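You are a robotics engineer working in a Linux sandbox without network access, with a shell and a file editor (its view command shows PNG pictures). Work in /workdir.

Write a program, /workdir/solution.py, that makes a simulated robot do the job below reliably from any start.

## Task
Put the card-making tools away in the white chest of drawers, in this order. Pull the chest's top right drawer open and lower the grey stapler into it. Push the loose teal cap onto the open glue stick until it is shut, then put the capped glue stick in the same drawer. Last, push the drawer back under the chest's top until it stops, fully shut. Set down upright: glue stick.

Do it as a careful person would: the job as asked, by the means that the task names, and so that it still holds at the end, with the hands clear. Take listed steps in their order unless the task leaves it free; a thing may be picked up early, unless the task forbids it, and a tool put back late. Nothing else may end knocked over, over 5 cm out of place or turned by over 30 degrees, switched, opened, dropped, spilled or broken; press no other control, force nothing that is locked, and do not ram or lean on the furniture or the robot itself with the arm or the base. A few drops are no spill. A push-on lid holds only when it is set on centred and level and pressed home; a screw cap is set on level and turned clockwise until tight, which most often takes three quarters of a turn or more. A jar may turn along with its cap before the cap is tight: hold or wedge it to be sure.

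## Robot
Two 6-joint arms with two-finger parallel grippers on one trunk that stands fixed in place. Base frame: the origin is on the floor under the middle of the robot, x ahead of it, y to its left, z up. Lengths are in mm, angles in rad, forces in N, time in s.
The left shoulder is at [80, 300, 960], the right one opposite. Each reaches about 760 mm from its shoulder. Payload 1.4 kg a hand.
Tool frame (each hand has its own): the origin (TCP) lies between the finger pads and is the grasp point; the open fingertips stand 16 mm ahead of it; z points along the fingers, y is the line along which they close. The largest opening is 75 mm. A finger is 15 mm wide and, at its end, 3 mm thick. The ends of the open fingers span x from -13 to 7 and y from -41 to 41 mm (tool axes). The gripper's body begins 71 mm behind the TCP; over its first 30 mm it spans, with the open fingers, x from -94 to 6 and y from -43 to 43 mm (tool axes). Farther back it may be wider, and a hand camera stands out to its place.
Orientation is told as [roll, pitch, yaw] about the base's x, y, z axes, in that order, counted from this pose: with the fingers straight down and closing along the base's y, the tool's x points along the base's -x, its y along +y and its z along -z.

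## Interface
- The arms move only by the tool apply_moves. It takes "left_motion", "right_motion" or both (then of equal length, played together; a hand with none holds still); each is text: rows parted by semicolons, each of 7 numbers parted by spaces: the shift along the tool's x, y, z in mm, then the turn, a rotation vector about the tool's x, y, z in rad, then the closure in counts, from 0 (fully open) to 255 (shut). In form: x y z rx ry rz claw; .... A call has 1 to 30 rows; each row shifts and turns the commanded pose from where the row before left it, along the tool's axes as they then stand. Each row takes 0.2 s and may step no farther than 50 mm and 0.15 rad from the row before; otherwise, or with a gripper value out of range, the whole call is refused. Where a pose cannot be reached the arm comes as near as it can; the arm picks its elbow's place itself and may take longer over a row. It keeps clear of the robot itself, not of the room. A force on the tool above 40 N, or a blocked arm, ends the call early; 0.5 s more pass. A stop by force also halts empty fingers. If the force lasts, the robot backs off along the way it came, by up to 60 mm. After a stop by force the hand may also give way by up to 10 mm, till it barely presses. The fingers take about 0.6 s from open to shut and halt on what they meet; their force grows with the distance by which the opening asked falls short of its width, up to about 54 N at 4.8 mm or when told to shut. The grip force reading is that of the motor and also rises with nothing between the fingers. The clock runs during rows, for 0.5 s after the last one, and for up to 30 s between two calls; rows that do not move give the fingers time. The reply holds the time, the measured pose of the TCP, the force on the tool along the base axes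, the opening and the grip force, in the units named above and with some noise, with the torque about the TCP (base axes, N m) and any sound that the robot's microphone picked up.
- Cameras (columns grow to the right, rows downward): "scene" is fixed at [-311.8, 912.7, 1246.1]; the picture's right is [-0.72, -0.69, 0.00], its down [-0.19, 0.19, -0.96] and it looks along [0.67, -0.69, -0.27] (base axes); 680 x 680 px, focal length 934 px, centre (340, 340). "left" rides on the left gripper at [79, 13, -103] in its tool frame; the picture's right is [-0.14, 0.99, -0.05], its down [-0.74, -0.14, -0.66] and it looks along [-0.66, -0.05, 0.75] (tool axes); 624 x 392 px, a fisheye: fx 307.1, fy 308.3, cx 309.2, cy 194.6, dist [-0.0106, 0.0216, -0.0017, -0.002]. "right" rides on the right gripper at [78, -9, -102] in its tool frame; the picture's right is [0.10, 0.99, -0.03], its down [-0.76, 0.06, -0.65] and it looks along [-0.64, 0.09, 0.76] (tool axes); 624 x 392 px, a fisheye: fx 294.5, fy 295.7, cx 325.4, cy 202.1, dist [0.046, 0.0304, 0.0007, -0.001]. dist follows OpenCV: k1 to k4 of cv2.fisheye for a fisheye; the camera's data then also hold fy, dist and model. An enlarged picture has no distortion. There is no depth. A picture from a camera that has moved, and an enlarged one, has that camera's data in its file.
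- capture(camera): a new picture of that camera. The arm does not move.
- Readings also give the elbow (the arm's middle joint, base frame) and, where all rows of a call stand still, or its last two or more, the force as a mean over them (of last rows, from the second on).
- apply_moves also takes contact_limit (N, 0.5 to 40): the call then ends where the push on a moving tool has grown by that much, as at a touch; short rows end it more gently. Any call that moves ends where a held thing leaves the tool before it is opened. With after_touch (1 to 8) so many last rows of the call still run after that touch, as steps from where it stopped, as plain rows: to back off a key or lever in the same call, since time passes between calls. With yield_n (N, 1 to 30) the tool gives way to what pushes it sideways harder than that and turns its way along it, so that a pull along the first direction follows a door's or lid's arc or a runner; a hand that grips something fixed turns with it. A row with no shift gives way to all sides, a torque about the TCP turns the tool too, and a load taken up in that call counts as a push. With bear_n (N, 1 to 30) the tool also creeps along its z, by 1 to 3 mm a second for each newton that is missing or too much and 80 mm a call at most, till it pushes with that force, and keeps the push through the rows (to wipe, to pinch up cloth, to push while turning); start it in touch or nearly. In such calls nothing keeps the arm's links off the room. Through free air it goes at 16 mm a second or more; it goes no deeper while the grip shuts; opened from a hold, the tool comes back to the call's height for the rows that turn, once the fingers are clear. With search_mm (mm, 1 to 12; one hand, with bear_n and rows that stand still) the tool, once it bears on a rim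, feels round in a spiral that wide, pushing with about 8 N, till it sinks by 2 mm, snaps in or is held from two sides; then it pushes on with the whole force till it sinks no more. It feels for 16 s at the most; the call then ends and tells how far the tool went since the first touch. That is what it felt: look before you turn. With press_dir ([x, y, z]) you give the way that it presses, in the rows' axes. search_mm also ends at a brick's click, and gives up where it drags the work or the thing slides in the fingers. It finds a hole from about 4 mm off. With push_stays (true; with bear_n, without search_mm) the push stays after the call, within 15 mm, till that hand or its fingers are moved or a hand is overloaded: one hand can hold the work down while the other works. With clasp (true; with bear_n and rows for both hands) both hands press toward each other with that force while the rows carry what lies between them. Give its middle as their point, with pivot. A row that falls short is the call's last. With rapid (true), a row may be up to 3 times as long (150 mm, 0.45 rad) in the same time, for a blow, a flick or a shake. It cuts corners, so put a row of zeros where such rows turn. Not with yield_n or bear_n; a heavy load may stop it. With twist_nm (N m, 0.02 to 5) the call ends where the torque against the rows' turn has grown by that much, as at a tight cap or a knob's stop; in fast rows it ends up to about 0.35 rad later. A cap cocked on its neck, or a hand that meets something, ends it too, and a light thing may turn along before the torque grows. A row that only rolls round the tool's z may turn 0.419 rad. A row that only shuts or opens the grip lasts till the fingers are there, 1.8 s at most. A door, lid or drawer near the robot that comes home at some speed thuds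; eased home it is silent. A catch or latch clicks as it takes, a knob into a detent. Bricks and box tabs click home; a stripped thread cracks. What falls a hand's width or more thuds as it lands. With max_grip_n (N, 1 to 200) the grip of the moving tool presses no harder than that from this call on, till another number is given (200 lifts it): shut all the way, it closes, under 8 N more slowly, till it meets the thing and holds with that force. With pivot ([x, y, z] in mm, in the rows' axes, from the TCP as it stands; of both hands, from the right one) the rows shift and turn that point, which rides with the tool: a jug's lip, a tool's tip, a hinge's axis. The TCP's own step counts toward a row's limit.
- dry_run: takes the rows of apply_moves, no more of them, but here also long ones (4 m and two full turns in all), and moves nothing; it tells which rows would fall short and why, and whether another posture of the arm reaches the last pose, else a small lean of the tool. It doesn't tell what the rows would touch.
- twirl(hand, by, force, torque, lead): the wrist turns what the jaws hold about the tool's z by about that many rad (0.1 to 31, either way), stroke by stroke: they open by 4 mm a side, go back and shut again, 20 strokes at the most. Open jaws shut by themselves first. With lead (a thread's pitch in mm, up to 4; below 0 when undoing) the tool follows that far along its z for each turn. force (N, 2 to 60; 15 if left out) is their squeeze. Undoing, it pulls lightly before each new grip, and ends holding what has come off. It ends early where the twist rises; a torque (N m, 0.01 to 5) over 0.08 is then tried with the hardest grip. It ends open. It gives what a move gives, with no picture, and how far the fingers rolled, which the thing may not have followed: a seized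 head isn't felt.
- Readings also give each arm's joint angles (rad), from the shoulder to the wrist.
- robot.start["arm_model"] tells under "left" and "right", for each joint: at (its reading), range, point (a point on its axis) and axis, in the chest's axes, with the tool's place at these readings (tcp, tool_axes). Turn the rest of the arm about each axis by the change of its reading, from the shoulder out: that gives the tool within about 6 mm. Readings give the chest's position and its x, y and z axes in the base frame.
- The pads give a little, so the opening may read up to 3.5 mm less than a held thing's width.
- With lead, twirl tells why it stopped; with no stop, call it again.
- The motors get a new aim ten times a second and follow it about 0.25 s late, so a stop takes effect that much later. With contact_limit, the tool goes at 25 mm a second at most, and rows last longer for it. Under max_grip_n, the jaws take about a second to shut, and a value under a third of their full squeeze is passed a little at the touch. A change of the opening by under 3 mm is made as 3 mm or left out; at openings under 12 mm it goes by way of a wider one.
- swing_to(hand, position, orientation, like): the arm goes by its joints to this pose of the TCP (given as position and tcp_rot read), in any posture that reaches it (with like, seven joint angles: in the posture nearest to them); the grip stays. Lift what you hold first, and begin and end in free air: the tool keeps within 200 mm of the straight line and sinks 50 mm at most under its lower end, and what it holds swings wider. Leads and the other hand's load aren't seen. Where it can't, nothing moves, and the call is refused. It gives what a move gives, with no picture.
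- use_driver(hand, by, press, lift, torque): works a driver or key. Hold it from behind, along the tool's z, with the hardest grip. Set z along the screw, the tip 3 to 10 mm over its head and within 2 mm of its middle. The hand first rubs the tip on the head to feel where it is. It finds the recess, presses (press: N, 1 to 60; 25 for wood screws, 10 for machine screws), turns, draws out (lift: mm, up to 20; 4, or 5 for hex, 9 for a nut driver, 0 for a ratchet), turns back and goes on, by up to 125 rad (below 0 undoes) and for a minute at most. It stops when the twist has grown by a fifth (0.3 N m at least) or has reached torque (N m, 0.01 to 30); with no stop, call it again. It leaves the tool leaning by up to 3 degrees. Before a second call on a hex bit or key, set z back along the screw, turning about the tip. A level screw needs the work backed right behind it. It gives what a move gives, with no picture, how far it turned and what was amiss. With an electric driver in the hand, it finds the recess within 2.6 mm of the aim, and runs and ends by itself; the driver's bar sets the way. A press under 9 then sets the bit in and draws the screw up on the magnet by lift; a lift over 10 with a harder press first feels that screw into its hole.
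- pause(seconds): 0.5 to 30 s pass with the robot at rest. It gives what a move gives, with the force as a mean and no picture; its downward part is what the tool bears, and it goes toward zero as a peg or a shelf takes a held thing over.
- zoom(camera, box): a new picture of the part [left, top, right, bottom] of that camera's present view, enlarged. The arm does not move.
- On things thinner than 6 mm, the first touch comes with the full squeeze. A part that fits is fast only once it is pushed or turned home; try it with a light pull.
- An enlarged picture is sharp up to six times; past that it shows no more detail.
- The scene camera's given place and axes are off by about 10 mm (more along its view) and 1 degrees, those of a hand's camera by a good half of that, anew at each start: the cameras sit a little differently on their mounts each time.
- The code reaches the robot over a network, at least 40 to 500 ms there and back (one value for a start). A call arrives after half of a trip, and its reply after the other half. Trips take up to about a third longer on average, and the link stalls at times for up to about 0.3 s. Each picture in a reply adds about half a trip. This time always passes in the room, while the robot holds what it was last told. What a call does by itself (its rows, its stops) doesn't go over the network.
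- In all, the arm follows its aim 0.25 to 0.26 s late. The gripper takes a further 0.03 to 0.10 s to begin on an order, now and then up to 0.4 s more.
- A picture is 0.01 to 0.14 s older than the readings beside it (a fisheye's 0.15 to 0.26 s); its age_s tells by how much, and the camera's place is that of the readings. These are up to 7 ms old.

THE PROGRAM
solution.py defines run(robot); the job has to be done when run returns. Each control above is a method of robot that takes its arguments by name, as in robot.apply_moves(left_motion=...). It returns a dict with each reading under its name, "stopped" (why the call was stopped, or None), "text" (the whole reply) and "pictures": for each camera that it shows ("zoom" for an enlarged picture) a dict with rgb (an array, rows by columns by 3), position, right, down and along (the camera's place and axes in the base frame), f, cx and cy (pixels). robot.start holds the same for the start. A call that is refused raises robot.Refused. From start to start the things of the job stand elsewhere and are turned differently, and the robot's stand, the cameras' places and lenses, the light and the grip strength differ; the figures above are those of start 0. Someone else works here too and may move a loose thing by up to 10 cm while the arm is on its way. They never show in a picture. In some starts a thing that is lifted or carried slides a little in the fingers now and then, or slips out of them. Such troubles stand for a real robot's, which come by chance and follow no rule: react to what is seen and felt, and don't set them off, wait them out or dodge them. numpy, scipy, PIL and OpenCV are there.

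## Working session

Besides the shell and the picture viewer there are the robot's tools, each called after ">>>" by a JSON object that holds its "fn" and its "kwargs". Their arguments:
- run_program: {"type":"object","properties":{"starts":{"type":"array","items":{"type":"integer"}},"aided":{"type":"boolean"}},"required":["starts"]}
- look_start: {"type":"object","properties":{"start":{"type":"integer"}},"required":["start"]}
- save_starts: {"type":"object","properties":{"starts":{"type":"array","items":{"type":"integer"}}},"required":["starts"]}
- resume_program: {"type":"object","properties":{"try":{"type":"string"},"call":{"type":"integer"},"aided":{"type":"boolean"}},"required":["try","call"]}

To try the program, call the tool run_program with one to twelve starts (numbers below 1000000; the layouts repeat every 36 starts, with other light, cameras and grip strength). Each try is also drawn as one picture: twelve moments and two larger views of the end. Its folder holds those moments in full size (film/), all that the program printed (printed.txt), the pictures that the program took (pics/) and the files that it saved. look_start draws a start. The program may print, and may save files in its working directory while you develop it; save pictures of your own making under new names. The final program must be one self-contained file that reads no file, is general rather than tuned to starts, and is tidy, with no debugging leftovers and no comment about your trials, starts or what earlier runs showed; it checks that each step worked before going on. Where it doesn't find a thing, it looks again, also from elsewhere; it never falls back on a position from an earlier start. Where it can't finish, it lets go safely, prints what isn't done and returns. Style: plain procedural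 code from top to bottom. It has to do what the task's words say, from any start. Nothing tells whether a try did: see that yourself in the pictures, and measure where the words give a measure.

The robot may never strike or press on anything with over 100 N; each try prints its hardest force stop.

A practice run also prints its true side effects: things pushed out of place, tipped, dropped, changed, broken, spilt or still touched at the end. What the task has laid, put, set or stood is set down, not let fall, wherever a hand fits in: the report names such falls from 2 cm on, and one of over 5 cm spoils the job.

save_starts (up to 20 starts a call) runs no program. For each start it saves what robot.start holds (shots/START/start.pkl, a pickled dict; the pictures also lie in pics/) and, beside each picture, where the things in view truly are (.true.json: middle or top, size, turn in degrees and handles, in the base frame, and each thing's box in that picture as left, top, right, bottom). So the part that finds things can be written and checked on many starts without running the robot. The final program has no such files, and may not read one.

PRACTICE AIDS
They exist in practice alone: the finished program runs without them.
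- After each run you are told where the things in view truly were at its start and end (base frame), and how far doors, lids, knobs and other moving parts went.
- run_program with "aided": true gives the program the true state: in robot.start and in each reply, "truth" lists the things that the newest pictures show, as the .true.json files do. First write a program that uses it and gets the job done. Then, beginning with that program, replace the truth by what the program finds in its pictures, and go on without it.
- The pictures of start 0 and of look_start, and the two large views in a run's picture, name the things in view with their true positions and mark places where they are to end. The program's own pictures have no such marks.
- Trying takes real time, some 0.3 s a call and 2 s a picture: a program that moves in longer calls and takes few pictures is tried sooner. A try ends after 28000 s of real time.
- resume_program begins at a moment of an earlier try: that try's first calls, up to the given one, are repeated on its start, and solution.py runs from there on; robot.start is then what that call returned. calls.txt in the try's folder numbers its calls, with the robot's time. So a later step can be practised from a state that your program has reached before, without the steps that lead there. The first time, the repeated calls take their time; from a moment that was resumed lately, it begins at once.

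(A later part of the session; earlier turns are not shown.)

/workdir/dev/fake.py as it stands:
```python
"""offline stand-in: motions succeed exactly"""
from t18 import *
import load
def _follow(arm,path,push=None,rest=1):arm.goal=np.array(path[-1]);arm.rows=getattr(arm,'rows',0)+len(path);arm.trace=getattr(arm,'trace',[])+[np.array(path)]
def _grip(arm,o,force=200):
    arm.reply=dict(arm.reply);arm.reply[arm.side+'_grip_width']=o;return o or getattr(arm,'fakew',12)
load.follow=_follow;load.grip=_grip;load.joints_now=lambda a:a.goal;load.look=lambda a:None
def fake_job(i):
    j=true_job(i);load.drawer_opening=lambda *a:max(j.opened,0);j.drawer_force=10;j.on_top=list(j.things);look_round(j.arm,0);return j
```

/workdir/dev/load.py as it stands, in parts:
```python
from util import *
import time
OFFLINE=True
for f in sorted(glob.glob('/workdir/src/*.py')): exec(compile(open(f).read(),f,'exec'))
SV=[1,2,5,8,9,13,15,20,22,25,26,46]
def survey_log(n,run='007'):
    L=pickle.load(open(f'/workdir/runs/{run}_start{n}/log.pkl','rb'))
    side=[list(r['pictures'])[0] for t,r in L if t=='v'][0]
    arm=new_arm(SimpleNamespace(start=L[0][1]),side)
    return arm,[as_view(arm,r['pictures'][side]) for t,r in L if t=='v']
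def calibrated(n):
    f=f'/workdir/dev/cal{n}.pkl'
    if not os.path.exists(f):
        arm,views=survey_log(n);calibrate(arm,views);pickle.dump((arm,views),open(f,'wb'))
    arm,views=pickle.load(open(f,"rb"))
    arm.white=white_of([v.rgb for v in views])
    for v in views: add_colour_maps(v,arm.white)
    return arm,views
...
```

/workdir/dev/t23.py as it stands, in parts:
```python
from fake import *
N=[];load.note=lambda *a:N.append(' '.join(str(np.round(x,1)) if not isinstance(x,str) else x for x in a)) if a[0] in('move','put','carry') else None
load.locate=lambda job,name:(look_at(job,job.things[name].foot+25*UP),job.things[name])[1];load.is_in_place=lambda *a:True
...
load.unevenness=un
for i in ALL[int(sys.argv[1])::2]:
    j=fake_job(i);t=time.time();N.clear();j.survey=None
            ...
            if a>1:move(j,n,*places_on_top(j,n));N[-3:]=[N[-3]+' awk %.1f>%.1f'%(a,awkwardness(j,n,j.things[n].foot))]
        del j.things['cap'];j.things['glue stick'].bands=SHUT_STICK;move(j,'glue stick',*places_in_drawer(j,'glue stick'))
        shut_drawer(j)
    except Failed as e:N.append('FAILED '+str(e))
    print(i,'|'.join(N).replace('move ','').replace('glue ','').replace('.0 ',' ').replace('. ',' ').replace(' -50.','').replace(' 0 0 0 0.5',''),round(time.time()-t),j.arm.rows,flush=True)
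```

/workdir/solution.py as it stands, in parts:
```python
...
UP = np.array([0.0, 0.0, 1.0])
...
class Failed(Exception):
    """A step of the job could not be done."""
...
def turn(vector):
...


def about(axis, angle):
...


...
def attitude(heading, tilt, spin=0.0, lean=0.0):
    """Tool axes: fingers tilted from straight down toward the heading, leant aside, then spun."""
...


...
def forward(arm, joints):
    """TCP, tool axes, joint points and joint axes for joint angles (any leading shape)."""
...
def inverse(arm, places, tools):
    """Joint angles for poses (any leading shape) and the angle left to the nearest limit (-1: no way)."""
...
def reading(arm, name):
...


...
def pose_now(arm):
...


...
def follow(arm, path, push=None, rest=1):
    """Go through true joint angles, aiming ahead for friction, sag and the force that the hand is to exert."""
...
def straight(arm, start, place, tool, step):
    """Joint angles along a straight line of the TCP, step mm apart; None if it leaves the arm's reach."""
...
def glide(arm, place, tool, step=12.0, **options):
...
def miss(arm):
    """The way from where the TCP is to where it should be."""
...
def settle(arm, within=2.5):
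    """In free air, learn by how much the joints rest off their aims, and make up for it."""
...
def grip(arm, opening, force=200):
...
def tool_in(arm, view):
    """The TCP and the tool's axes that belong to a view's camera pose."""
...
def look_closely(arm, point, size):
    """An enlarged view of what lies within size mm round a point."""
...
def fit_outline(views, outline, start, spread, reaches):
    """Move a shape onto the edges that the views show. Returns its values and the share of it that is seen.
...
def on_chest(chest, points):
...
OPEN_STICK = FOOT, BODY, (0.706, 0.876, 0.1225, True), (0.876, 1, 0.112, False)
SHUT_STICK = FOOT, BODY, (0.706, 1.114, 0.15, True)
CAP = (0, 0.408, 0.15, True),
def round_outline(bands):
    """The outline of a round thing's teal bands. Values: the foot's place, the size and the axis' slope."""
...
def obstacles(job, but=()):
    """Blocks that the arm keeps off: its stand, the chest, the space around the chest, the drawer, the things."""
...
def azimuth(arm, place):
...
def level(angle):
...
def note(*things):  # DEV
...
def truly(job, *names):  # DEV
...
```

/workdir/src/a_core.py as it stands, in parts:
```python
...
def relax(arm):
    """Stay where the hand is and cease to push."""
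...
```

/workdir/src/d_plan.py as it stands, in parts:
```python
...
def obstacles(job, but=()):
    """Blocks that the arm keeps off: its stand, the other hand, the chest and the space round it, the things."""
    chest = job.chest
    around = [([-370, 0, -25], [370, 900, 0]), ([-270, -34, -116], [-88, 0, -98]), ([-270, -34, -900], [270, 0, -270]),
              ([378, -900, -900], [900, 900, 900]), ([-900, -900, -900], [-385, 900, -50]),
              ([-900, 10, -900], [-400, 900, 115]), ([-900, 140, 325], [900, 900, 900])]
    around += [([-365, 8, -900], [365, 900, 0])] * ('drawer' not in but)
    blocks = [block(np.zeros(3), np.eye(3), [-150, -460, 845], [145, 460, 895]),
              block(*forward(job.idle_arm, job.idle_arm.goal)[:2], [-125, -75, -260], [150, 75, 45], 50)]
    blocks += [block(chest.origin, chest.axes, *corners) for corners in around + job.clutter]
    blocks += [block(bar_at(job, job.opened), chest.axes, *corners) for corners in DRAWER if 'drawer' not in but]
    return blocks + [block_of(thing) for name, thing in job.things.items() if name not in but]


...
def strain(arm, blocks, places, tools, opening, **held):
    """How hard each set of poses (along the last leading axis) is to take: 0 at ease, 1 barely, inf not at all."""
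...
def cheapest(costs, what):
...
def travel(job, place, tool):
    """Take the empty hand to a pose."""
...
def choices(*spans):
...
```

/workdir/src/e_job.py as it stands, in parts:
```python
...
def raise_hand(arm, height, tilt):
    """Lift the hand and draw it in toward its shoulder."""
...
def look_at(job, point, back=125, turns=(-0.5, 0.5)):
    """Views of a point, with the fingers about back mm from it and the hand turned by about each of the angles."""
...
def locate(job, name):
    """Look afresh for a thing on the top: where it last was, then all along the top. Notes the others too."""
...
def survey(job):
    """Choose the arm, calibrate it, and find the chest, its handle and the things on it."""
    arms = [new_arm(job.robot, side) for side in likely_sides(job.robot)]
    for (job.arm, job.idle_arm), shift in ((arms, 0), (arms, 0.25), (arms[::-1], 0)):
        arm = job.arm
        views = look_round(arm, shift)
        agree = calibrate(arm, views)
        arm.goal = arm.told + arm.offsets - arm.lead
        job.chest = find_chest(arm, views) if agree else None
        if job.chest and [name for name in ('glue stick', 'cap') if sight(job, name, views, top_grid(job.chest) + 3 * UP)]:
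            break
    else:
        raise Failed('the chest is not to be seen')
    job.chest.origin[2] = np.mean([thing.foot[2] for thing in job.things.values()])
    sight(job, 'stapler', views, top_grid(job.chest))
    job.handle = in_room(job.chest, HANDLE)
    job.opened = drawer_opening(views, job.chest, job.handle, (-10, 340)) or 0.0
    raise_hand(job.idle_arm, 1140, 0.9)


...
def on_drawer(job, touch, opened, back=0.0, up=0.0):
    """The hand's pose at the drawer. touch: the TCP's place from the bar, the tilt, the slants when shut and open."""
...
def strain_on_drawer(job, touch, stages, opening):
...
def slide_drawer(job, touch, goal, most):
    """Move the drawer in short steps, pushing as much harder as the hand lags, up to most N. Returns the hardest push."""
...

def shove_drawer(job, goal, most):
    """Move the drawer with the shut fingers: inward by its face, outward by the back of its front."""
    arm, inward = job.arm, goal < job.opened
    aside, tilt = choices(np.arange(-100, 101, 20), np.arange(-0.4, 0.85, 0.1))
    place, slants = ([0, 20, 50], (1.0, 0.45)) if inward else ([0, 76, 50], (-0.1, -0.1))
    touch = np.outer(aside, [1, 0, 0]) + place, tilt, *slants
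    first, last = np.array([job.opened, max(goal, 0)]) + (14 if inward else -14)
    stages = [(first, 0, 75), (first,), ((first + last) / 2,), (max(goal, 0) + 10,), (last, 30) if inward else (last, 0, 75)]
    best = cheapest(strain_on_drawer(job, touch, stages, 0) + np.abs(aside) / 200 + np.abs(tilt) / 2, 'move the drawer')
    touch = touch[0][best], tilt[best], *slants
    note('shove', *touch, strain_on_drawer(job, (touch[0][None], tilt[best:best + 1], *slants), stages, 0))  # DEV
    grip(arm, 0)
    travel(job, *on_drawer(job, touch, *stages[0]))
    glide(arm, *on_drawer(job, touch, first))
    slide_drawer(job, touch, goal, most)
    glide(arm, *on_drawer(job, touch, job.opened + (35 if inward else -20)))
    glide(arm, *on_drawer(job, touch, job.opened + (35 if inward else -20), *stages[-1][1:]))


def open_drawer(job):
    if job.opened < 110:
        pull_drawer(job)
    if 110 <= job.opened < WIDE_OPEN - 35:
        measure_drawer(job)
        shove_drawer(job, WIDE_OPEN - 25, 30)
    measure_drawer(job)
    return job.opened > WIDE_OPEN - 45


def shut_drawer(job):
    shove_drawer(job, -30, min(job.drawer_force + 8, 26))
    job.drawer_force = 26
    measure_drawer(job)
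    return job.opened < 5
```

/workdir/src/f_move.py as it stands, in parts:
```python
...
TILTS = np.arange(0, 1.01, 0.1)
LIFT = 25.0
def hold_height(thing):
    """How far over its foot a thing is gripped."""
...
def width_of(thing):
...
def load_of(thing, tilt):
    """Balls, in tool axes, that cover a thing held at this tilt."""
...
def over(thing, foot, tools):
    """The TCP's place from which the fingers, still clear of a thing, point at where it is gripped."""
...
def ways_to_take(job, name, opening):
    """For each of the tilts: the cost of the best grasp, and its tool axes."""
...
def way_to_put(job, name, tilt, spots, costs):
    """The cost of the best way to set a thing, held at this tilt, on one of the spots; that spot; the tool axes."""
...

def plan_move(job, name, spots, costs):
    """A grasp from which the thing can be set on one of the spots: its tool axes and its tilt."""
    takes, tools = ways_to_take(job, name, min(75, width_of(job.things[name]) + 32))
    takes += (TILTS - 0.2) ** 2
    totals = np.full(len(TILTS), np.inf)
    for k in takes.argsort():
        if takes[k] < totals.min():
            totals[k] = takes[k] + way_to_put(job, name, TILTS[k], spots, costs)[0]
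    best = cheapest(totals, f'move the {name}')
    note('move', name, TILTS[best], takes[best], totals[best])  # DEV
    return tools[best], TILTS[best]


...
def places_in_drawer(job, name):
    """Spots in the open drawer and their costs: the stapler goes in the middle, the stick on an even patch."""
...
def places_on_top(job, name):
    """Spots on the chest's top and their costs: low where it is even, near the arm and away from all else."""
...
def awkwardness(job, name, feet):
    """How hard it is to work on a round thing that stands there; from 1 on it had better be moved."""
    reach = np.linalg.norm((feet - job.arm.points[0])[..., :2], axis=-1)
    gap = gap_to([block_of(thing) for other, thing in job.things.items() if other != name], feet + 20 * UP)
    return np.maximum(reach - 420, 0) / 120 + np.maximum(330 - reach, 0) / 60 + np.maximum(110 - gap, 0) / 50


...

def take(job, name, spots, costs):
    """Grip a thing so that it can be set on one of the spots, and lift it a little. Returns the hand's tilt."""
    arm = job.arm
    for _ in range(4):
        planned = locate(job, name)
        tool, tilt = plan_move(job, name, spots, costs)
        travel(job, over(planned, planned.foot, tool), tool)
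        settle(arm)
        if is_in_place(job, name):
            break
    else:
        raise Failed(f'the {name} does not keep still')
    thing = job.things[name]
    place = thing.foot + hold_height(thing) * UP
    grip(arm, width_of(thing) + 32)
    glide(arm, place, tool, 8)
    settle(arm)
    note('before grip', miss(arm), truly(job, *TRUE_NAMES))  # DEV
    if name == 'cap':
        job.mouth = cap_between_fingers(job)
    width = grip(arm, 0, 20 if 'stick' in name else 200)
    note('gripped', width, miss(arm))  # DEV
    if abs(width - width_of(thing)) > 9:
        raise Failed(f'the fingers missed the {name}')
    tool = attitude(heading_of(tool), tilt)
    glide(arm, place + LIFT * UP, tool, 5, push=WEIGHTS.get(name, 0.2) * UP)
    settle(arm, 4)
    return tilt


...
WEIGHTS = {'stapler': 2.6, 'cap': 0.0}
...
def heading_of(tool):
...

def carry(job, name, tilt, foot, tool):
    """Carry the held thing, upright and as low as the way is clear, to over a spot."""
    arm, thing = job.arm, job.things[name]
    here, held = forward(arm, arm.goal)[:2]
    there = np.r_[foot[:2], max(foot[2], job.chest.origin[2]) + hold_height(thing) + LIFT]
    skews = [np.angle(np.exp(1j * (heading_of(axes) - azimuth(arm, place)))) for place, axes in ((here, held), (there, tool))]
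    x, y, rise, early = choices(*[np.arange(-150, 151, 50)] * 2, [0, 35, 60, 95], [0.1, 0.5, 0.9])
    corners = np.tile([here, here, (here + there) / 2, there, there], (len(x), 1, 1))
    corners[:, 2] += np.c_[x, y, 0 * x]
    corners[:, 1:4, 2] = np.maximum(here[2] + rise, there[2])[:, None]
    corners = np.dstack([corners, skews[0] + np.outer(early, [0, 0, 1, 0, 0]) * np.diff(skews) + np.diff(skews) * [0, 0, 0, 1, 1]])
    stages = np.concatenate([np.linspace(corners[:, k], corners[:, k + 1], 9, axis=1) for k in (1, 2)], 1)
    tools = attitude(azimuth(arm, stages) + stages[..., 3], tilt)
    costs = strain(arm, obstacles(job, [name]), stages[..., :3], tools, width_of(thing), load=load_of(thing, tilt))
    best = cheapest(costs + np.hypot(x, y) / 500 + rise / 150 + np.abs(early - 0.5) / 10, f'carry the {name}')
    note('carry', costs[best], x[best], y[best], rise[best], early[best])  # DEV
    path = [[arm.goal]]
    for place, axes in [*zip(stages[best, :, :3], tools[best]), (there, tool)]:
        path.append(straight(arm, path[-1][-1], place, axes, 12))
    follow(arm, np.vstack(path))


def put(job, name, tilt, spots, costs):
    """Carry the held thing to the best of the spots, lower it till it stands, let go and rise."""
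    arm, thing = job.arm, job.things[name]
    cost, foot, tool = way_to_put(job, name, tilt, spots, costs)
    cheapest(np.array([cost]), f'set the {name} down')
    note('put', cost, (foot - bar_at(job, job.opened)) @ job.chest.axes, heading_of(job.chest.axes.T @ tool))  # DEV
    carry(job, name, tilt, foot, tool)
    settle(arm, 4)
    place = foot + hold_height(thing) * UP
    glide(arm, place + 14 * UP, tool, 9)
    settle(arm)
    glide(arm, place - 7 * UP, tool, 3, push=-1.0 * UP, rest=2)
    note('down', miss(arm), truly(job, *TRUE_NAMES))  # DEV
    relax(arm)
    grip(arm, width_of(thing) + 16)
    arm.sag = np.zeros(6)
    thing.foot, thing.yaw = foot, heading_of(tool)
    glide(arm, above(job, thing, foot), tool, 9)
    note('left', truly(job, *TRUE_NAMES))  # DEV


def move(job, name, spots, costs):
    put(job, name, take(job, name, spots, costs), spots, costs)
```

```bash
cd /workdir; python - <<'E'
p='src/f_move.py';s=open(p).read()
s=s.replace('''    if name == 'cap':
        job.mouth = cap_between_fingers(job)
''','''    here, axes = pose_now(arm)
''')
s=s.replace('''    tool = attitude(heading_of(tool), tilt)
    glide(arm, place + LIFT * UP, tool, 5, push=WEIGHTS.get(name, 0.2) * UP)
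    settle(arm, 4)
    return tilt
''','''    job.held = SimpleNamespace(name=name, tilt=tilt, foot=(thing.foot - here) @ axes * [1, 0, 1])
    glide(arm, place + LIFT * UP, attitude(heading_of(tool), tilt), 5, push=WEIGHTS.get(name, 0.2) * UP)
    settle(arm, 4)
''')
s=s.replace('''def take(job, name, spots, costs):
    """Grip a thing so that it can be set on one of the spots, and lift it a little. Returns the hand's tilt."""''','''def take(job, name, cost_after):
    """Grip a thing and lift it a little. cost_after(tilt) tells how well a tilt of the hand suits what follows."""''')
s=s.replace("tool, tilt = plan_move(job, name, spots, costs)","tool, tilt = plan_grasp(job, name, cost_after)")
s=s.replace('''def plan_move(job, name, spots, costs):
    """A grasp from which the thing can be set on one of the spots: its tool axes and its tilt."""''','''def plan_grasp(job, name, cost_after):
    """The tool axes and the tilt of the grasp that costs least, together with what follows."""''')
s=s.replace("way_to_put(job, name, TILTS[k], spots, costs)[0]","cost_after(TILTS[k])")
s=s.replace('''def carry(job, name, tilt, foot, tool):''','''def carry(job, foot, tool):''').replace('''    arm, thing = job.arm, job.things[name]
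    here, held =''','''    arm, name, tilt = job.arm, job.held.name, job.held.tilt
    thing = job.things[name]
    here, held =''')
s=s.replace('''def put(job, name, tilt, spots, costs):''','''def put(job, spots, costs):''').replace('''    arm, thing = job.arm, job.things[name]
    cost, foot, tool = way_to_put(job, name, tilt, spots, costs)''','''    arm, name = job.arm, job.held.name
    thing = job.things[name]
    cost, foot, tool = way_to_put(job, name, job.held.tilt, spots, costs)''').replace("carry(job, name, tilt, foot, tool)","carry(job, foot, tool)")
s=s.replace("    arm.sag = np.zeros(6)\n","    job.held, arm.sag = None, np.zeros(6)\n")
s=s.replace("    put(job, name, take(job, name, spots, costs), spots, costs)\n","    take(job, name, lambda tilt: way_to_put(job, name, tilt, spots, costs)[0])\n    put(job, spots, costs)\n")
open(p,'w').write(s)
p='src/e_job.py';s=open(p).read()
s=s.replace("    raise_hand(job.idle_arm, 1140, 0.9)\n","    job.survey = views\n    raise_hand(job.idle_arm, 1140, 0.9)\n")
open(p,'w').write(s)
E
cat > src/g_cap.py <<'E'


# ---------------------------------------------------------------- capping the glue stick

SHOULDER, SEAT = OPEN_STICK[2][1], OPEN_STICK[2][0]  # the top and the foot of the stick's neck


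def way_to_cap(job, tilt):
    """The cost of the best way to bring the cap down on the stick at this tilt, and its tool axes."""
    stick, skew = job.things['glue stick'], np.arange(-0.8, 0.81, 0.2)
    tools = attitude(azimuth(job.arm, stick.foot) + skew, tilt)
    places = stick.foot + np.outer(hold_height(job.things['cap']) + np.array([SEAT * stick.size, stick.size + LIFT]), UP)
    costs = strain(job.arm, obstacles(job, ['glue stick', 'cap']), places, tools[:, None], 45) + skew ** 2 + 2 * (tilt - 0.25) ** 2
    return costs.min(), tools[costs.argmin()]


def cap_over_stick(values, view):
    """The outlines of the stick and the cap. Values: the stick's foot, the cap's mouth, their size, the cap's slope."""
    return round_outline(OPEN_STICK)(np.r_[values[:3], values[6], 0, 0], view) + round_outline(CAP)(values[3:], view)


def line_up(job, tool, aim):
    """Bring the cap's mouth to just over the stick, off its middle by aim, by close views that show both.

    Returns the TCP's place that the hand is told for the mouth to be level with the stick's top, and the mouth in tool axes.
    """
    arm, stick = job.arm, job.things['glue stick']
    drift = np.zeros(3)
    for attempt in range(6):
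        view = look_closely(arm, stick.foot + 0.8 * stick.size * UP, 1.7 * stick.size)
        view.free[:] = 1
        place, axes = tool_in(arm, view)
        start = np.r_[stick.foot, place + axes @ job.held.foot, stick.size, 0, 0]
        values, seen = fit_outline([view], cap_over_stick, start, [3, 3, 1.5, 3, 3, 3, 2, 0.04, 0.04], (7, 4, 2, 1, 0.7))
        top, mouth = values[:3] + values[6] * UP + aim, (values[3:6] - place) @ axes
        off = (values[3:6] - top) * [1, 1, 0]
        job.log.append((view, start, values, arm.reply.get('truth')))  # DEV
        note('line up', seen, off @ about(2, heading_of(tool)), values[5] - top[2], 'true', true_off(job, tool), values - start)  # DEV
        if seen < 0.5:
            raise Failed('the cap and the glue stick are not seen together')
        if attempt and np.linalg.norm(off) < 0.6 + 0.3 * attempt:
            break
        drift += 0.7 * (top + 7 * UP - values[3:6]) * (attempt > 0)
        glide(arm, top + 16 * UP + drift - tool @ mouth, tool, 8, rest=0)
        glide(arm, top + 7 * UP + drift - tool @ mouth, tool, 3)
    stick.foot, stick.size = values[:3], values[6]
    return forward(arm, arm.goal)[0] - (values[5] - top[2]) * UP, mouth


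def true_off(job, tool):  # DEV
    T = {t['name']: t for t in job.arm.reply.get('truth', [])}  # DEV
    if 'glue stick' not in T or 'glue stick cap' not in T: return ''  # DEV
    c, g = T['glue stick cap'], T['glue stick']  # DEV
    return np.r_[(np.array(c['centre']) - g['centre']) @ about(2, heading_of(tool)), c['tilt'], g['tilt']].round(1)  # DEV


def depth_of(job, mouth):
    """How far the cap's mouth is under the stick's top, as a share of the stick's height."""
    stick, (place, axes) = job.things['glue stick'], pose_now(job.arm)
    return 1 - (place + axes @ mouth - stick.foot)[2] / stick.size


def wiggle(arm, place, tool, mouth):
    """Rock the cap round its mouth, which also goes round in a small circle, so that it slips over the neck."""
    angle = np.linspace(0, 4 * np.pi, 25)[1:]
    aside = level(angle) * np.clip(np.minimum(angle, 4 * np.pi - angle) / 2, 0, 1)[:, None]
    tools = turn(0.07 * np.cross(aside, UP)) @ tool
    follow(arm, inverse(arm, place + tool @ mouth + 4 * aside - tools @ mouth, tools)[0], rest=2)


def set_cap_on(job, tool):
    """Slide the cap over the glue and the neck. Returns the TCP's place and the mouth in tool axes."""
    arm, stick = job.arm, job.things['glue stick']
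    for aim in (0, -2.5, 2.5, 0):
        place, mouth = line_up(job, tool, aim * level(heading_of(tool)))
        down = place - 0.25 * stick.size * UP
        glide(arm, place - 0.16 * stick.size * UP, tool, 3)
        note('lowered', depth_of(job, mouth), true_off(job, tool), reading(arm, 'ft_force'))  # DEV
        for _ in range(4 if depth_of(job, mouth) > 0.06 else 0):
            wiggle(arm, down, tool, mouth)
            note('wiggled', depth_of(job, mouth), true_off(job, tool), reading(arm, 'ft_force'))  # DEV
            if depth_of(job, mouth) > 1 - SHOULDER + 0.055:
                return down, mouth
        glide(arm, place + LIFT * UP, tool, 5)
    raise Failed('the cap does not go onto the glue stick')


def press_cap(job, place, tool):
    """Push straight down, a little harder at each step, and follow the cap as it sinks."""
    arm = job.arm
    try:
        for force in np.arange(3, 31, 3):
            place = np.r_[place[:2], pose_now(arm)[0][2]]
            follow(arm, np.linspace(arm.goal, inverse(arm, place, tool)[0], 4)[1:], push=-force * UP)
            note('press', force, miss(arm), true_off(job, tool), reading(arm, 'ft_force'))  # DEV
    except Failed:
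        if force < 20:
            raise


def cap_stick(job):
    arm = job.arm
    for name in ('glue stick', 'cap'):
        if awkwardness(job, name, locate(job, name).foot) > 1.5:
            move(job, name, *places_on_top(job, name))
            locate(job, name)
    take(job, 'cap', lambda tilt: way_to_cap(job, tilt)[0])
    stick, tool = job.things['glue stick'], way_to_cap(job, job.held.tilt)[1]
    carry(job, stick.foot + stick.size * UP, tool)
    place, mouth = set_cap_on(job, tool)
    press_cap(job, place, tool)
    place[2] = (stick.foot + SEAT * stick.size * UP - tool @ mouth)[2] - 3
    follow(arm, np.linspace(arm.goal, inverse(arm, place, tool)[0], 14), push=np.zeros(3))
    note('pressed', depth_of(job, mouth), true_off(job, tool))  # DEV
    relax(arm)
    grip(arm, width_of(stick) + 20)
    job.held = None
    stick.bands = SHUT_STICK
    glide(arm, over(stick, stick.foot, tool), tool, 9)
    job.things = {'stapler': job.things['stapler'], 'capped glue stick': stick}
    job.on_top = ['capped glue stick']
    return True


def stow(job, name):
    move(job, name, *places_in_drawer(job, name))
    job.on_top.remove(name)
    return True
E
cat > dev/e9.py <<'E'


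import pickle
def run(robot):
    job=SimpleNamespace(robot=robot,things={},clutter=[],sizes=(78,85,92),on_top=['stapler','glue stick','cap'],held=None,drawer_force=26,log=[])
    try:
        survey(job);note('open',open_drawer(job),job.opened,truly(job,'top right craft chest drawer'))
        stow(job,'stapler');cap_stick(job);stow(job,'capped glue stick');note('shut',shut_drawer(job),job.opened)
    except Failed as e:print('FAILED',e);note('FAILED',e)
    job.arm.robot=job.robot=job.idle_arm.robot=None;job.survey=None;pickle.dump(job,open('log.pkl','wb'))
E
cat src/*.py dev/e9.py > solution.py
cd dev; sed -i 's/if a>1:/if a>1.5:/; s/        del j.things/        take(j,"cap",lambda t:way_to_cap(j,t)[0]);st=j.things["glue stick"];carry(j,st.foot+st.size*UP,way_to_cap(j,j.held.tilt)[1])\n        del j.things/' t23.py; sed -i "s/.replace(' 0 0 0 0.5','')/.replace(' 0 0 0 0.5','').replace('|carry 0|','|')/" t23.py; export OMP_NUM_THREADS=1; python t23.py 0 > o0.txt 2>&1 & OMP_NUM_THREADS=1 python t23.py 1 > o1.txt 2>&1; wait; cat o0.txt o1.txt
```

```text
0 stapler 0.3 0.9 1.4|put 0.4 [ 26 170] 0.5|cap 0.7 0.3 0.7|carry 0.1|stick 0.6 0.2 0.1|put -0.1 [ 52 120] -0.6|carry 0 4 757
2 stapler 0.6 0.2 0.8|put 0.6 [ 39 190] 0.5|cap 0.4 0.1 0.4 awk 1.8>0.0|cap 0.7 0.2 0.7|carry 0.1|stick 0.6 0.2 0.0|put -0.2 [-52 130] -0.1|carry 0 4 867
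4 stapler 0.6 0.2 1.0|put 0.9 [ 39 190] 0.6|cap 0.3 0.1 0.1|FAILED the arm has no room to carry the cap 5 421
6 stapler 0.2 0.1 0.5|put 0.4 [ 13 150] 0.4|stick 0.5 0.1 0.6 awk 2.0>0.3|cap 0.3 0 0.0|FAILED the arm has no room to carry the cap 4 540
8 stapler 0.3 0 0.5|put 0.5 [ 26 180] 0.4|stick 0.3 0 0.4 awk 1.7>0.0|cap 0.3 0 0.0|carry 0.6|stick 0.3 0 -0.1|put -0.1 [-104  130 ] 0.1|carry 0 5 837
10 stapler 0.5 0.1 0.7|put 0.6 [ 39 140] -0.5|cap 0.7 0.3 0.8|carry 0.1|stick 0.7 0.2 -0.0|put -0.3 [104 190] -0.1|carry 0 5 789
12 stapler 0 0.6 0.8|FAILED a place is out of reach 2 308
14 stapler 0.6 0.2 0.8|put 0.7 [ 39 190] 0.6|cap 0.3 0 0.0|carry 0.5|stick 0.2 0 -0.3|put -0.3 [-104  160 ] 0.0|carry 0 6 757
16 stapler 0.4 0.5 1.1|put 0.5 [ 39 180] 0.4|stick 0.3 0 0.3 awk 1.8>0.0|cap 0.3 0 0.0|carry 0.6|stick 0.3 0 -0.2|put -0.2 [-104  130 ] 0.0|carry 0 6 845
18 stapler 0.8 0.5 1.5|put 1 [ 52 180] 0.5|stick 0.8 0.4 1.7 awk 3.2>0.9|cap 0.6 0.2 0.4|FAILED the arm has no room to carry the cap 4 586
20 stapler 0.7 1.8 2.9|FAILED a place is out of reach 1 304
22 stapler 0.1 0 0.1|put 0.1 [  0 150] 0.4|cap 0.9 0.6 1.8|carry 0.4|stick 0.9 0.5 0.3|put -0.2 [104 190] -0.1|carry 0 4 788
24 stapler 0.4 0.1 0.6|put 0.5 [ 39 180] 0.5|cap 0.9 0.5 1.5|carry 0.1|stick 0.8 0.5 0.4|put -0.1 [-52 130] -0.0|carry 0.1 5 799
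26 stapler 0.1 0.6 0.8|FAILED a place is out of reach 2 228
28 stapler 0.8 1.5 2.6|FAILED a place is out of reach 1 237
30 stapler 0.4 0.2 0.7|put 0.5 [ 39 180] 0.5|cap 1 0.6 2.2|carry 0.4|stick 1 0.6 0.6|put -0 [ 52 120] -0.5|carry 0 5 823
32 stapler 0.4 0 0.6|put 0.5 [ 39 180] 0.4|cap 1 0.6 2.2|carry 0.4|stick 0.9 0.6 0.6|put -0 [-52 190] 0.2|carry 0.1 5 775
34 stapler 0.6 0.3 1.0|put 0.7 [ 39 190] 0.6|cap 0.9 0.5 1.4|carry 0.1|stick 0.8 0.4 0.2|put -0.2 [104 130] -0.1|carry 0 4 786
1 stapler 0.6 0.2 0.8|put 0.7 [ 39 190] 0.5|cap 0.4 0.3 0.6 awk 1.6>0.0|cap 0.7 0.2 0.7|carry 0.1|stick 0.7 0.2 0.0|put -0.2 [104 170] -0.1|carry 0 4 901
39 stapler 0.3 0.8 1.3|put 0.4 [ 26 170] 0.5|cap 0.5 0.1 0.2|carry 0.1|stick 0.4 0.1 0.0|put -0 [ 39 120] 1.4|carry 0 3 750
5 stapler 0.6 0.2 1.4|put 1.2 [ 52 170] 0.4|stick 0.8 0.6 2 awk 3.1>1.0|cap 0.7 0.2 1.8 awk 1.6>1.4|cap 0.6 0.2 0.4|FAILED the arm has no room to carry the cap 4 654
7 stapler 0.4 0.9 1.4|put 0.5 [ 39 180] 0.4|carry 0.4|cap 0.2 0 0.0|FAILED the arm has no room to carry the cap 4 454
9 stapler 0.4 0 0.7|put 0.6 [ 39 180] 0.5|carry 0.1|stick 0.6 0.2 0.9 awk 1.7>0.3|cap 0.3 0 0.0|carry 0.3|stick 0.3 0 -0.1|put -0.1 [-52 130] 0.3|carry 0 6 807
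11 stapler 0.4 0 0.5|put 0.5 [ 39 180] 0.5|cap 0.8 0.4 1.1|carry 0.1|stick 0.8 0.4 0.2|put -0.2 [104 140] 0.1|carry 0 4 764
13 stapler 0.6 0.2 0.8|put 0.7 [ 39 190] 0.6|stick 0.2 0 0.4 awk 2.0>0.0|cap 0.3 0 0.0|carry 0.8|stick 0.2 0 -0.4|put -0.4 [-104  150 ] -0.0|carry 0 6 829
15 stapler 0.7 0.9 2.0|FAILED a place is out of reach 1 312
17 stapler 0.3 0 0.6|put 0.6 [ 39 150] 0.3|cap 0.7 0.2 0.7|carry 0.1|stick 0.6 0.2 0.3|put 0.1 [104 120] 0.1|FAILED the arm has no room to the drawer 4 694
19 stapler 0.4 0.1 0.6|put 0.5 [ 39 180] 0.5|cap 0.5 0.1 0.2|carry 0.1|stick 0.5 0.1 -0.1|put -0.2 [-52 190] 0.2|carry 0 4 734
21 stapler 0 2.3 2.6|FAILED a place is out of reach 2 245
23 stapler 0.7 0.3 1.5|put 1.2 [ 52 170] 0.4|carry 0.1|stick 0.5 0.1 1 awk 2.0>0.6|cap 0.5 0.1 0.2|FAILED the arm has no room to carry the cap 3 566
25 stapler 0.3 0 0.4|put 0.4 [ 26 170] 0.5|stick 0.3 0.2 0.5 awk 1.9>0.1|cap 0.3 0 0.0|FAILED the arm has no room to carry the cap 4 511
27 stapler 0.5 0.4 1.1|put 0.7 [ 39 180] 0.5|stick 0.7 0.2 1 awk 1.7>0.4|cap 0.3 0 0.0|carry 0.5|stick 0.3 0 -0.1|put -0.1 [-52 110] 1.5|carry 0 6 834
29 stapler 0.5 0.3 0.9|put 0.6 [ 39 180] 0.5|cap 0.9 0.5 1.5|carry 0.2|stick 0.9 0.5 0.3|put -0.2 [104 130] 0.0|carry 0 4 773
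31 stapler 0.1 0.6 0.7|FAILED a place is out of reach 3 266
33 stapler 0.4 0 0.6|put 0.6 [ 39 170] 0.4|cap 0.9 0.5 1.5|carry 0.1|stick 0.8 0.5 0.3|put -0.2 [-52 190] 0.0|carry 0.1 5 773
35 stapler 0.1 0.6 0.9|put 0.2 [  0 140] 0.3|FAILED the arm has no room to carry the stapler 3 288
```

```bash
cd /workdir/dev; cat > t24.py <<'E'
from fake import *
import traceback
load.locate=lambda job,name:(look_at(job,job.things[name].foot+25*UP),job.things[name])[1];load.is_in_place=lambda *a:True
for i in (12,26,35):
    j=fake_job(i);j.opened=215;j.arm.fakew=38
    c,T=ways_to_take(j,'stapler',70);s=j.things['stapler']
    for k in (0,1,3):print(c[k],*inverse(j.arm,np.array([over(s,s.foot,T[k]),s.foot+32*UP]),T[k]))
    try:move(j,'stapler',*places_in_drawer(j,'stapler'))
    except Failed:print(traceback.format_exc()[-620:-330])
E
python t24.py
```

```text
0.6042866002468932 [[-0.48  0.8   0.9   1.25  1.53 -1.75]
 [-0.48  0.86  1.03  1.05  1.53 -1.75]] [0.28 0.31]
0.7249221416655669 [[-0.62  0.9   0.7   1.32  1.6   1.26]
 [-0.62  0.95  0.85  1.11  1.6   1.25]] [0.22 0.42]
0.6000000000000004 [[-0.52  0.79  0.9   1.19  1.82  1.34]
 [-0.55  0.87  1.    1.    1.81  1.31]] [0.35 0.53]
move stapler 0. 0.64 0.77
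before grip [0. 0. 0.] 
gripped 38 [0. 0. 0.]
^^^^^^^^^^^^^^^^^^^^^^^^^^^^^^^^^^^^^^^^
  File "/workdir/src/f_move.py", line 147, in take
    glide(arm, place + LIFT * UP, attitude(heading_of(tool), tilt), 5, push=WEIGHTS.get(name, 0.2) * UP)
    ~~~~~^^^^^^^^^^^^^^^^^^^^^^^^^^^^^^^^^^^^^^^^^^^^^^^^^^^^^^^^^^^^^^^^^^^^^^^^^^^^^^^^^^^^
0.6000000000000004 [[-1.06  0.73  1.    1.22  1.53 -1.75]
 [-1.05  0.79  1.13  1.02  1.53 -1.75]] [0.31 0.31]
0.619222182353992 [[-1.19  0.81  0.84  1.27  1.6   1.26]
 [-1.2   0.87  0.98  1.07  1.6   1.25]] [0.27 0.46]
0.6000000000000004 [[-1.1   0.72  1.    1.16  1.82  1.34]
 [-1.13  0.8   1.1   0.97  1.81  1.31]] [0.38 0.57]
move stapler 0.1 0.63 0.77
before grip [0. 0. 0.] 
gripped 38 [0. 0. 0.]
^^^^^^^^^^^^^^^^^^^^^^^^^^^^^^^^^^^^^^^^
  File "/workdir/src/f_move.py", line 147, in take
    glide(arm, place + LIFT * UP, attitude(heading_of(tool), tilt), 5, push=WEIGHTS.get(name, 0.2) * UP)
    ~~~~~^^^^^^^^^^^^^^^^^^^^^^^^^^^^^^^^^^^^^^^^^^^^^^^^^^^^^^^^^^^^^^^^^^^^^^^^^^^^^^^^^^^^
0.6000000000000004 [[-0.21  0.56  1.33  1.06  1.62 -1.35]
 [-0.21  0.66  1.43  0.86  1.61 -1.35]] [0.48 0.67]
0.6350931927446805 [[-0.26  0.53  1.36  1.03  1.51 -1.4 ]
 [-0.25  0.63  1.46  0.84  1.51 -1.39]] [0.5  0.67]
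0.6014007071869292 [[-0.25  0.56  1.32  1.12  1.9   1.77]
 [-0.3   0.63  1.45  0.91  1.9   1.71]] [0.29 0.34]
move stapler 0.1 0.65 1.08
before grip [0. 0. 0.] 
gripped 38 [0. 0. 0.]
put 0.43 [  0. 140. -50.] 0.34
*places_in_drawer(j,'stapler'))
        ~~~~^^^^^^^^^^^^^^^^^^^^^^^^^^^^^^^^^^^^^^^^^^^^
  File "/workdir/src/f_move.py", line 217, in move
    put(job, spots, costs)
    ~~~^^^^^^^^^^^^^^^^^^^
  File "/workdir/src/f_move.py", line 200, in put
    carry(job, foot, tool)
    ~~~~~^^^^^^^^^^
```

```bash
cd /workdir; python - <<'E'
p='src/f_move.py';s=open(p).read()
a=s.index('def carry(');b=s.index('def put(')
s=s[:a]+'''def stance(arm, place, tool):
    """A pose as its place, its heading's angle from straight outward, and its lean."""
    return np.r_[place, np.angle(np.exp(1j * (heading_of(tool) - azimuth(arm, place)))), np.arcsin(tool[2, 1])]


def carry(job, foot, tool):
    """Carry the held thing to over a spot: upright, by way of one more place, and as low as the way is clear."""
    arm, name, tilt = job.arm, job.held.name, job.held.tilt
    thing = job.things[name]
    start = stance(arm, *forward(arm, arm.goal)[:2])
    end = stance(arm, np.r_[foot[:2], max(foot[2], job.chest.origin[2]) + hold_height(thing) + LIFT], tool)
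    x, y, rise, share = choices(*[np.arange(-150, 151, 50)] * 2, [0, 35, 60, 95], [0.15, 0.5, 0.85])
    first, via = np.tile(start, (len(x), 1)), start + share[:, None] * (end - start)
    first[:, 2] += rise
    via[:, :3] = np.c_[via[:, 0] + x, via[:, 1] + y, np.maximum(first[:, 2], end[2])]
    last = np.where([0, 0, 1, 0, 0], via, end)
    stages = np.concatenate([np.linspace(first, via, 10, axis=1), np.linspace(via, last, 10, axis=1)[:, 1:]], 1)
    tools = attitude(azimuth(arm, stages) + stages[..., 3], tilt, 0.0, stages[..., 4])
    costs = strain(arm, obstacles(job, [name]), stages[..., :3], tools, width_of(thing), load=load_of(thing, tilt))
    best = cheapest(2 * costs + np.hypot(x, y) / 500 + rise / 150 + np.abs(share - 0.5) / 10, f'carry the {name}')
    note('carry', costs[best], x[best], y[best], rise[best], share[best])  # DEV
    path = [[arm.goal]]
    for place, axes in [*zip(stages[best, :, :3], tools[best]), (end[:3], tool)]:
        path.append(straight(arm, path[-1][-1], place, axes, 16))
    follow(arm, np.vstack(path))


'''+s[b:]
s=s.replace('''    return np.maximum(reach - 420, 0) / 120 + np.maximum(330 - reach, 0) / 60 + np.maximum(110 - gap, 0) / 50
''','''    depth = on_chest(job.chest, feet)[..., 1]
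    return np.maximum([(reach - 420) / 120, (330 - reach) / 60, (100 - gap) / 50, (depth - 80) / 40], 0).sum(0)
''')
open(p,'w').write(s)
p='src/d_plan.py';s=open(p).read()
s=s.replace("[-900, 140, 325]","[-900, 155, 345]")
open(p,'w').write(s)
p='src/e_job.py';s=open(p).read()
a=s.index('def shove_drawer(');b=s.index('def open_drawer(')
s=s[:a]+'''def shove_drawer(job, goal, most):
    """Move the drawer with the shut fingers: inward by its face, outward by the back of its front."""
    arm, way = job.arm, np.sign(goal - job.opened)
    aside, tilt = choices(np.arange(-100, 101, 20), np.arange(-0.4, 0.85, 0.1))
    place, slants, away = ([0, 20, 50], (1.0, 0.45), (30, 0)) if way < 0 else ([0, 76, 50], (-0.1, -0.1), (0, 75))
    touch = np.outer(aside, [1, 0, 0]) + place, tilt, *slants
    first, last = np.array([job.opened, max(goal, 0)]) - 14 * way
    stages = [(first, 0, 75), (first,), ((first + last) / 2,), (max(goal, 0) + 10,), (last, *away)]
    best = cheapest(strain_on_drawer(job, touch, stages, 0) + np.abs(aside) / 200 + np.abs(tilt) / 2, 'move the drawer')
    touch = touch[0][best], tilt[best], *slants
    note('shove', *touch, strain_on_drawer(job, (touch[0][None], tilt[best:best + 1], *slants), stages, 0))  # DEV
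    grip(arm, 0)
    travel(job, *on_drawer(job, touch, first, *((0, 75) if job.opened > 80 else away)))
    glide(arm, *on_drawer(job, touch, first))
    slide_drawer(job, touch, goal, most)
    glide(arm, *on_drawer(job, touch, job.opened - 20 * way))
    glide(arm, *on_drawer(job, touch, job.opened - 20 * way, *away))


'''+s[b:]
s=s.replace('''    shove_drawer(job, -30, min(job.drawer_force + 8, 26))
    job.drawer_force = 26
''','''    try:
        shove_drawer(job, -30, min(job.drawer_force + 8, 26))
        job.drawer_force = 26
    except NoRoom:
        shove_drawer(job, 0.7 * job.opened, 26)
''')
open(p,'w').write(s)
E
cat src/*.py dev/e9.py > solution.py
cd dev; sed -i 's/        shut_drawer(j)/        shut_drawer(j) or shut_drawer(j)/' t23.py; sed -i "s/for x in a)) if/for x in a[:2 if a[0]=='put' else 9])) if/" t23.py; export OMP_NUM_THREADS=1; python t23.py 0 > o0.txt 2>&1 & OMP_NUM_THREADS=1 python t23.py 1 > o1.txt 2>&1; wait; cat o0.txt o1.txt | sed 's/|carry 0.*[0-9]* [0-9]*$/&/; s/stapler/S/g; s/carry/c/g; s/|put//g'
```

```text
0 S 0.2 1 1.3 0.3|cap 0.6 0.2 0.5|c 0.1|stick 0.5 0.1 0.0 -0.1|c 0 5 725
2 S 0.4 0 0.5 0.5|stick 0.4 0 0.3 awk 1.8>0.0|cap 0.4 0.1 0.1|c 0.1|stick 0.3 0 -0.1 -0.1|c 0 5 815
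4 S 0.6 0.2 1.0 0.9|cap 0.2 0.1 0.1|c 0.1|stick 0.2 0 -0.3 -0.3|c 0 7 726
6 S 0.2 0.1 0.5 0.4|stick 0.4 0.1 0.6 awk 2.5>0.3|cap 0.3 0 0.0|c 0.1 0 0 0 0.8|stick 0.3 0 -0.0 -0.1|c 0 5 825
8 S 0.2 0 0.4 0.4|cap 0.1 0 0.1|c 0.1 50 -50 0 0.8|stick 0.2 0 -0.3 -0.3|c 0 5 737
10 S 0.2 0.2 0.5 0.2|cap 0.6 0.2 0.4|c 0.1|stick 0.5 0.1 -0.1 -0.2|c 0 4 740
12 S 0 0.6 0.8|FAILED a place is out of reach 2 308
14 S 0.6 0.2 0.8 0.7|cap 0.2 0 0.0|c 0.1|stick 0.2 0 -0.3 -0.3|c 0 7 725
16 S 0.2 0.1 0.7 0.7|c 0.1|stick 0.2 0 0.2 awk 1.6>0.0|cap 0.2 0 0.0|c 0.1|stick 0.2 0 -0.3 -0.3|c 0 5 831
18 S 0.8 0.5 1.5 1.0|stick 0.8 0.4 1.7 awk 3.0>0.9|cap 0.6 0.2 0.4|c 0.1|stick 0.5 0.1 -0.1 -0.2|c 0 5 893
20 S 0.7 1.8 2.9|FAILED a place is out of reach 2 304
22 S 0.1 0 0.1 0.1|stick 0.6 0.2 0.4 awk 2.4>0.0|cap 0.4 0.1 0.1|c 0.1|stick 0.3 0 -0.1 -0.1|c 0 5 796
24 S 0.4 0 0.5 0.5|stick 0.6 0.2 0.5 awk 2.6>0.0|cap 0.4 0 0.1|c 0.1|stick 0.3 0 -0.1 -0.1|c 0 5 833
26 S 0.1 0.6 0.8|FAILED a place is out of reach 2 228
28 S 0.8 1.5 2.6|FAILED a place is out of reach 1 237
30 S 0.2 0.1 0.3 0.3|stick 0.7 0.2 0.5 awk 3.5>0.0|cap 0.4 0 0.1|c 0.1|stick 0.3 0 -0.1 -0.1|c 0 5 850
32 S 0.3 0 0.6 0.6|stick 0.6 0.2 0.6 awk 3.7>0.0|cap 0.3 0 0.0|c 0.1|stick 0.2 0 -0.1 -0.1|c 0 6 827
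34 S 0.4 0 0.6 0.6|stick 0.5 0.1 0.4 awk 2.6>0.0|cap 0.3 0 0.0|c 0.1|stick 0.2 0 -0.2 -0.2|c 0 5 803
1 S 0.4 0.1 0.6 0.5|stick 0.4 0.1 0.3 awk 1.9>0.0|cap 0.4 0 0.1|c 0.1|stick 0.3 0 -0.3 -0.3|c 0 5 844
39 S 0.3 0.8 1.3 0.4|cap 0.4 0 0.1|c 0.1|stick 0.3 0 -0.0 -0.0|c 0 4 722
5 S 0.6 0.2 1.4 1.2|stick 0.8 0.6 2 awk 2.9>1.0|cap 0.7 0.2 1.7 awk 1.6>1.3|cap 0.5 0.1 0.2|c 0.1 -50 0 0 0.5|stick 0.5 0.1 -0.1 -0.1|c 0 6 955
7 S 0.4 0.4 0.9 0.5|cap 0.2 0 0.0|c 0.1|stick 0.2 0 -0.3 -0.3|c 0 5 742
9 S 0.4 0 0.7 0.6|c 0.1|stick 0.5 0.1 0.8 awk 3.2>0.3|cap 0.3 0 0.0|c 0.1|stick 0.3 0 -0.1 -0.1|c 0 7 806
11 S 0.4 0 0.5 0.5|stick 0.5 0.1 0.7 awk 2.7>0.3|cap 0.3 0 0.1|c 0.1|stick 0.3 0 -0.2 -0.2|c 0 5 825
13 S 0.6 0.2 0.8 0.7|stick 0.2 0 0.4 awk 1.8>0.0|cap 0.2 0 0.0|c 0.1|stick 0.2 0 -0.4 -0.4|c 0 7 804
15 S 0.7 0.9 2.0|FAILED a place is out of reach 2 312
17 S 0.3 0 0.6 0.6|stick 0.5 0.1 0.9 awk 2.0>0.5|cap 0.5 0.1 0.2|c 0.1|stick 0.5 0.1 0.3 0.2|c 0 6 938
19 S 0.3 0 0.5 0.5|cap 0.4 0 0.1|c 0.1|stick 0.3 0 -0.1 -0.2|c 0 5 728
21 S 0 2.3 2.6|FAILED a place is out of reach 1 245
23 S 0.7 0.3 1.5 1.2|c 0.1|stick 0.5 0.1 1 awk 1.8>0.6|cap 0.5 0.1 0.2|c 0.1|stick 0.4 0 -0.1 -0.2|c 0 4 860
25 S 0.3 0 0.4 0.4|stick 0.3 0.1 0.5 awk 1.7>0.1|cap 0.3 0 0.0|c 0.1|stick 0.3 0 -0.1 -0.1|c 0 5 802
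27 S 0.5 0.4 1.1 0.7|stick 0.6 0.2 0.9 awk 3.5>0.4|cap 0.3 0 0.0|c 0.1|stick 0.3 0 -0.1 -0.1|c 0 7 828
29 S 0.4 0 0.5 0.5|stick 0.6 0.2 0.5 awk 3.0>0.0|cap 0.3 0 0.0|c 0.1|stick 0.3 0 -0.2 -0.2|c 0 4 811
31 S 0.1 0.6 0.7|FAILED a place is out of reach 3 266
33 S 0.4 0 0.6 0.6|stick 0.6 0.2 0.4 awk 2.3>0.0|cap 0.4 0 0.1|c 0.1|stick 0.3 0 -0.1 -0.2|c 0 7 834
35 S 0.1 0.6 0.8 0.2|c 1|stick 0.7 0.2 0.5 awk 3.6>0.0|cap 0.4 0 0.1|c 0.1|stick 0.3 0 -0.1 -0.2|c 0 5 856
```

```bash
cd /workdir; sed -i 's/place + LIFT \* UP, attitude(heading_of(tool), tilt), 5/place + LIFT * UP, tool, 5/' src/f_move.py; cat src/*.py dev/e9.py > solution.py
cd dev; sed -i 's/^for i in ALL\[int(sys.argv\[1\])::2\]/for i in (ALL[int(sys.argv[1])::2] if len(sys.argv)==2 else map(int,sys.argv[1:]))/' t23.py; python t23.py 12 20 26 28 15 21 31 | sed 's/stapler/S/g; s/carry/c/g; s/|put//g'
```

```text
12 S 0 0.6 0.8 0.1|stick 0.4 0.1 0.9 awk 2.0>0.5|cap 0.4 0 0.1|c 0.1|stick 0.3 0 -0.0 -0.0|c 0 4 899
20 S 0.7 1.8 2.9 1.2|stick 0.9 0.6 1.7 awk 4.1>0.7|cap 0.5 0.1 0.2|c 0.1|stick 0.4 0 -0.1 -0.2|c 0 4 887
26 S 0.1 0.6 0.8 0.1|stick 0.8 0.4 1.6 awk 3.4>0.9|cap 0.6 0.2 0.4|c 0.1|stick 0.5 0.1 0.1 0.0|c 0 5 768
28 S 0.8 1.5 2.6 1.0|c 0 0 0 0 0.8|stick 0.8 0.4 1.7 awk 3.6>1.0|cap 0.7 0.2 1.6 awk 1.5>1.2|cap 0.5 0.1 0.2|c 0.1 -50 0 0 0.5|stick 0.5 0.1 -0.1 -0.2|c 0 5 873
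15 S 0.7 0.9 2.0 1.1|stick 0.8 0.4 1.7 awk 3.2>1.0|cap 0.7 0.2 1.7 awk 1.6>1.3|cap 0.5 0.1 0.2|c 0.1 -50 0 0 0.5|stick 0.5 0.1 -0.1 -0.2|c 0 5 956
21 S 0 2.3 2.6 0.4|c 0.7 -50 50 0 0.8|cap 0.7 0.2 1.7 awk 1.6>1.2|cap 0.7 0.2 0.7|c 0.1|stick 0.6 0.2 0.2 0.1|c 0 4 821
31 S 0.1 0.6 0.7 0.1|stick 0.4 0 0.7 awk 2.5>0.4|cap 0.3 0 0.0|c 0.1 0 0 0 0.8|stick 0.3 0 -0.1 -0.1|c 0 6 825
```

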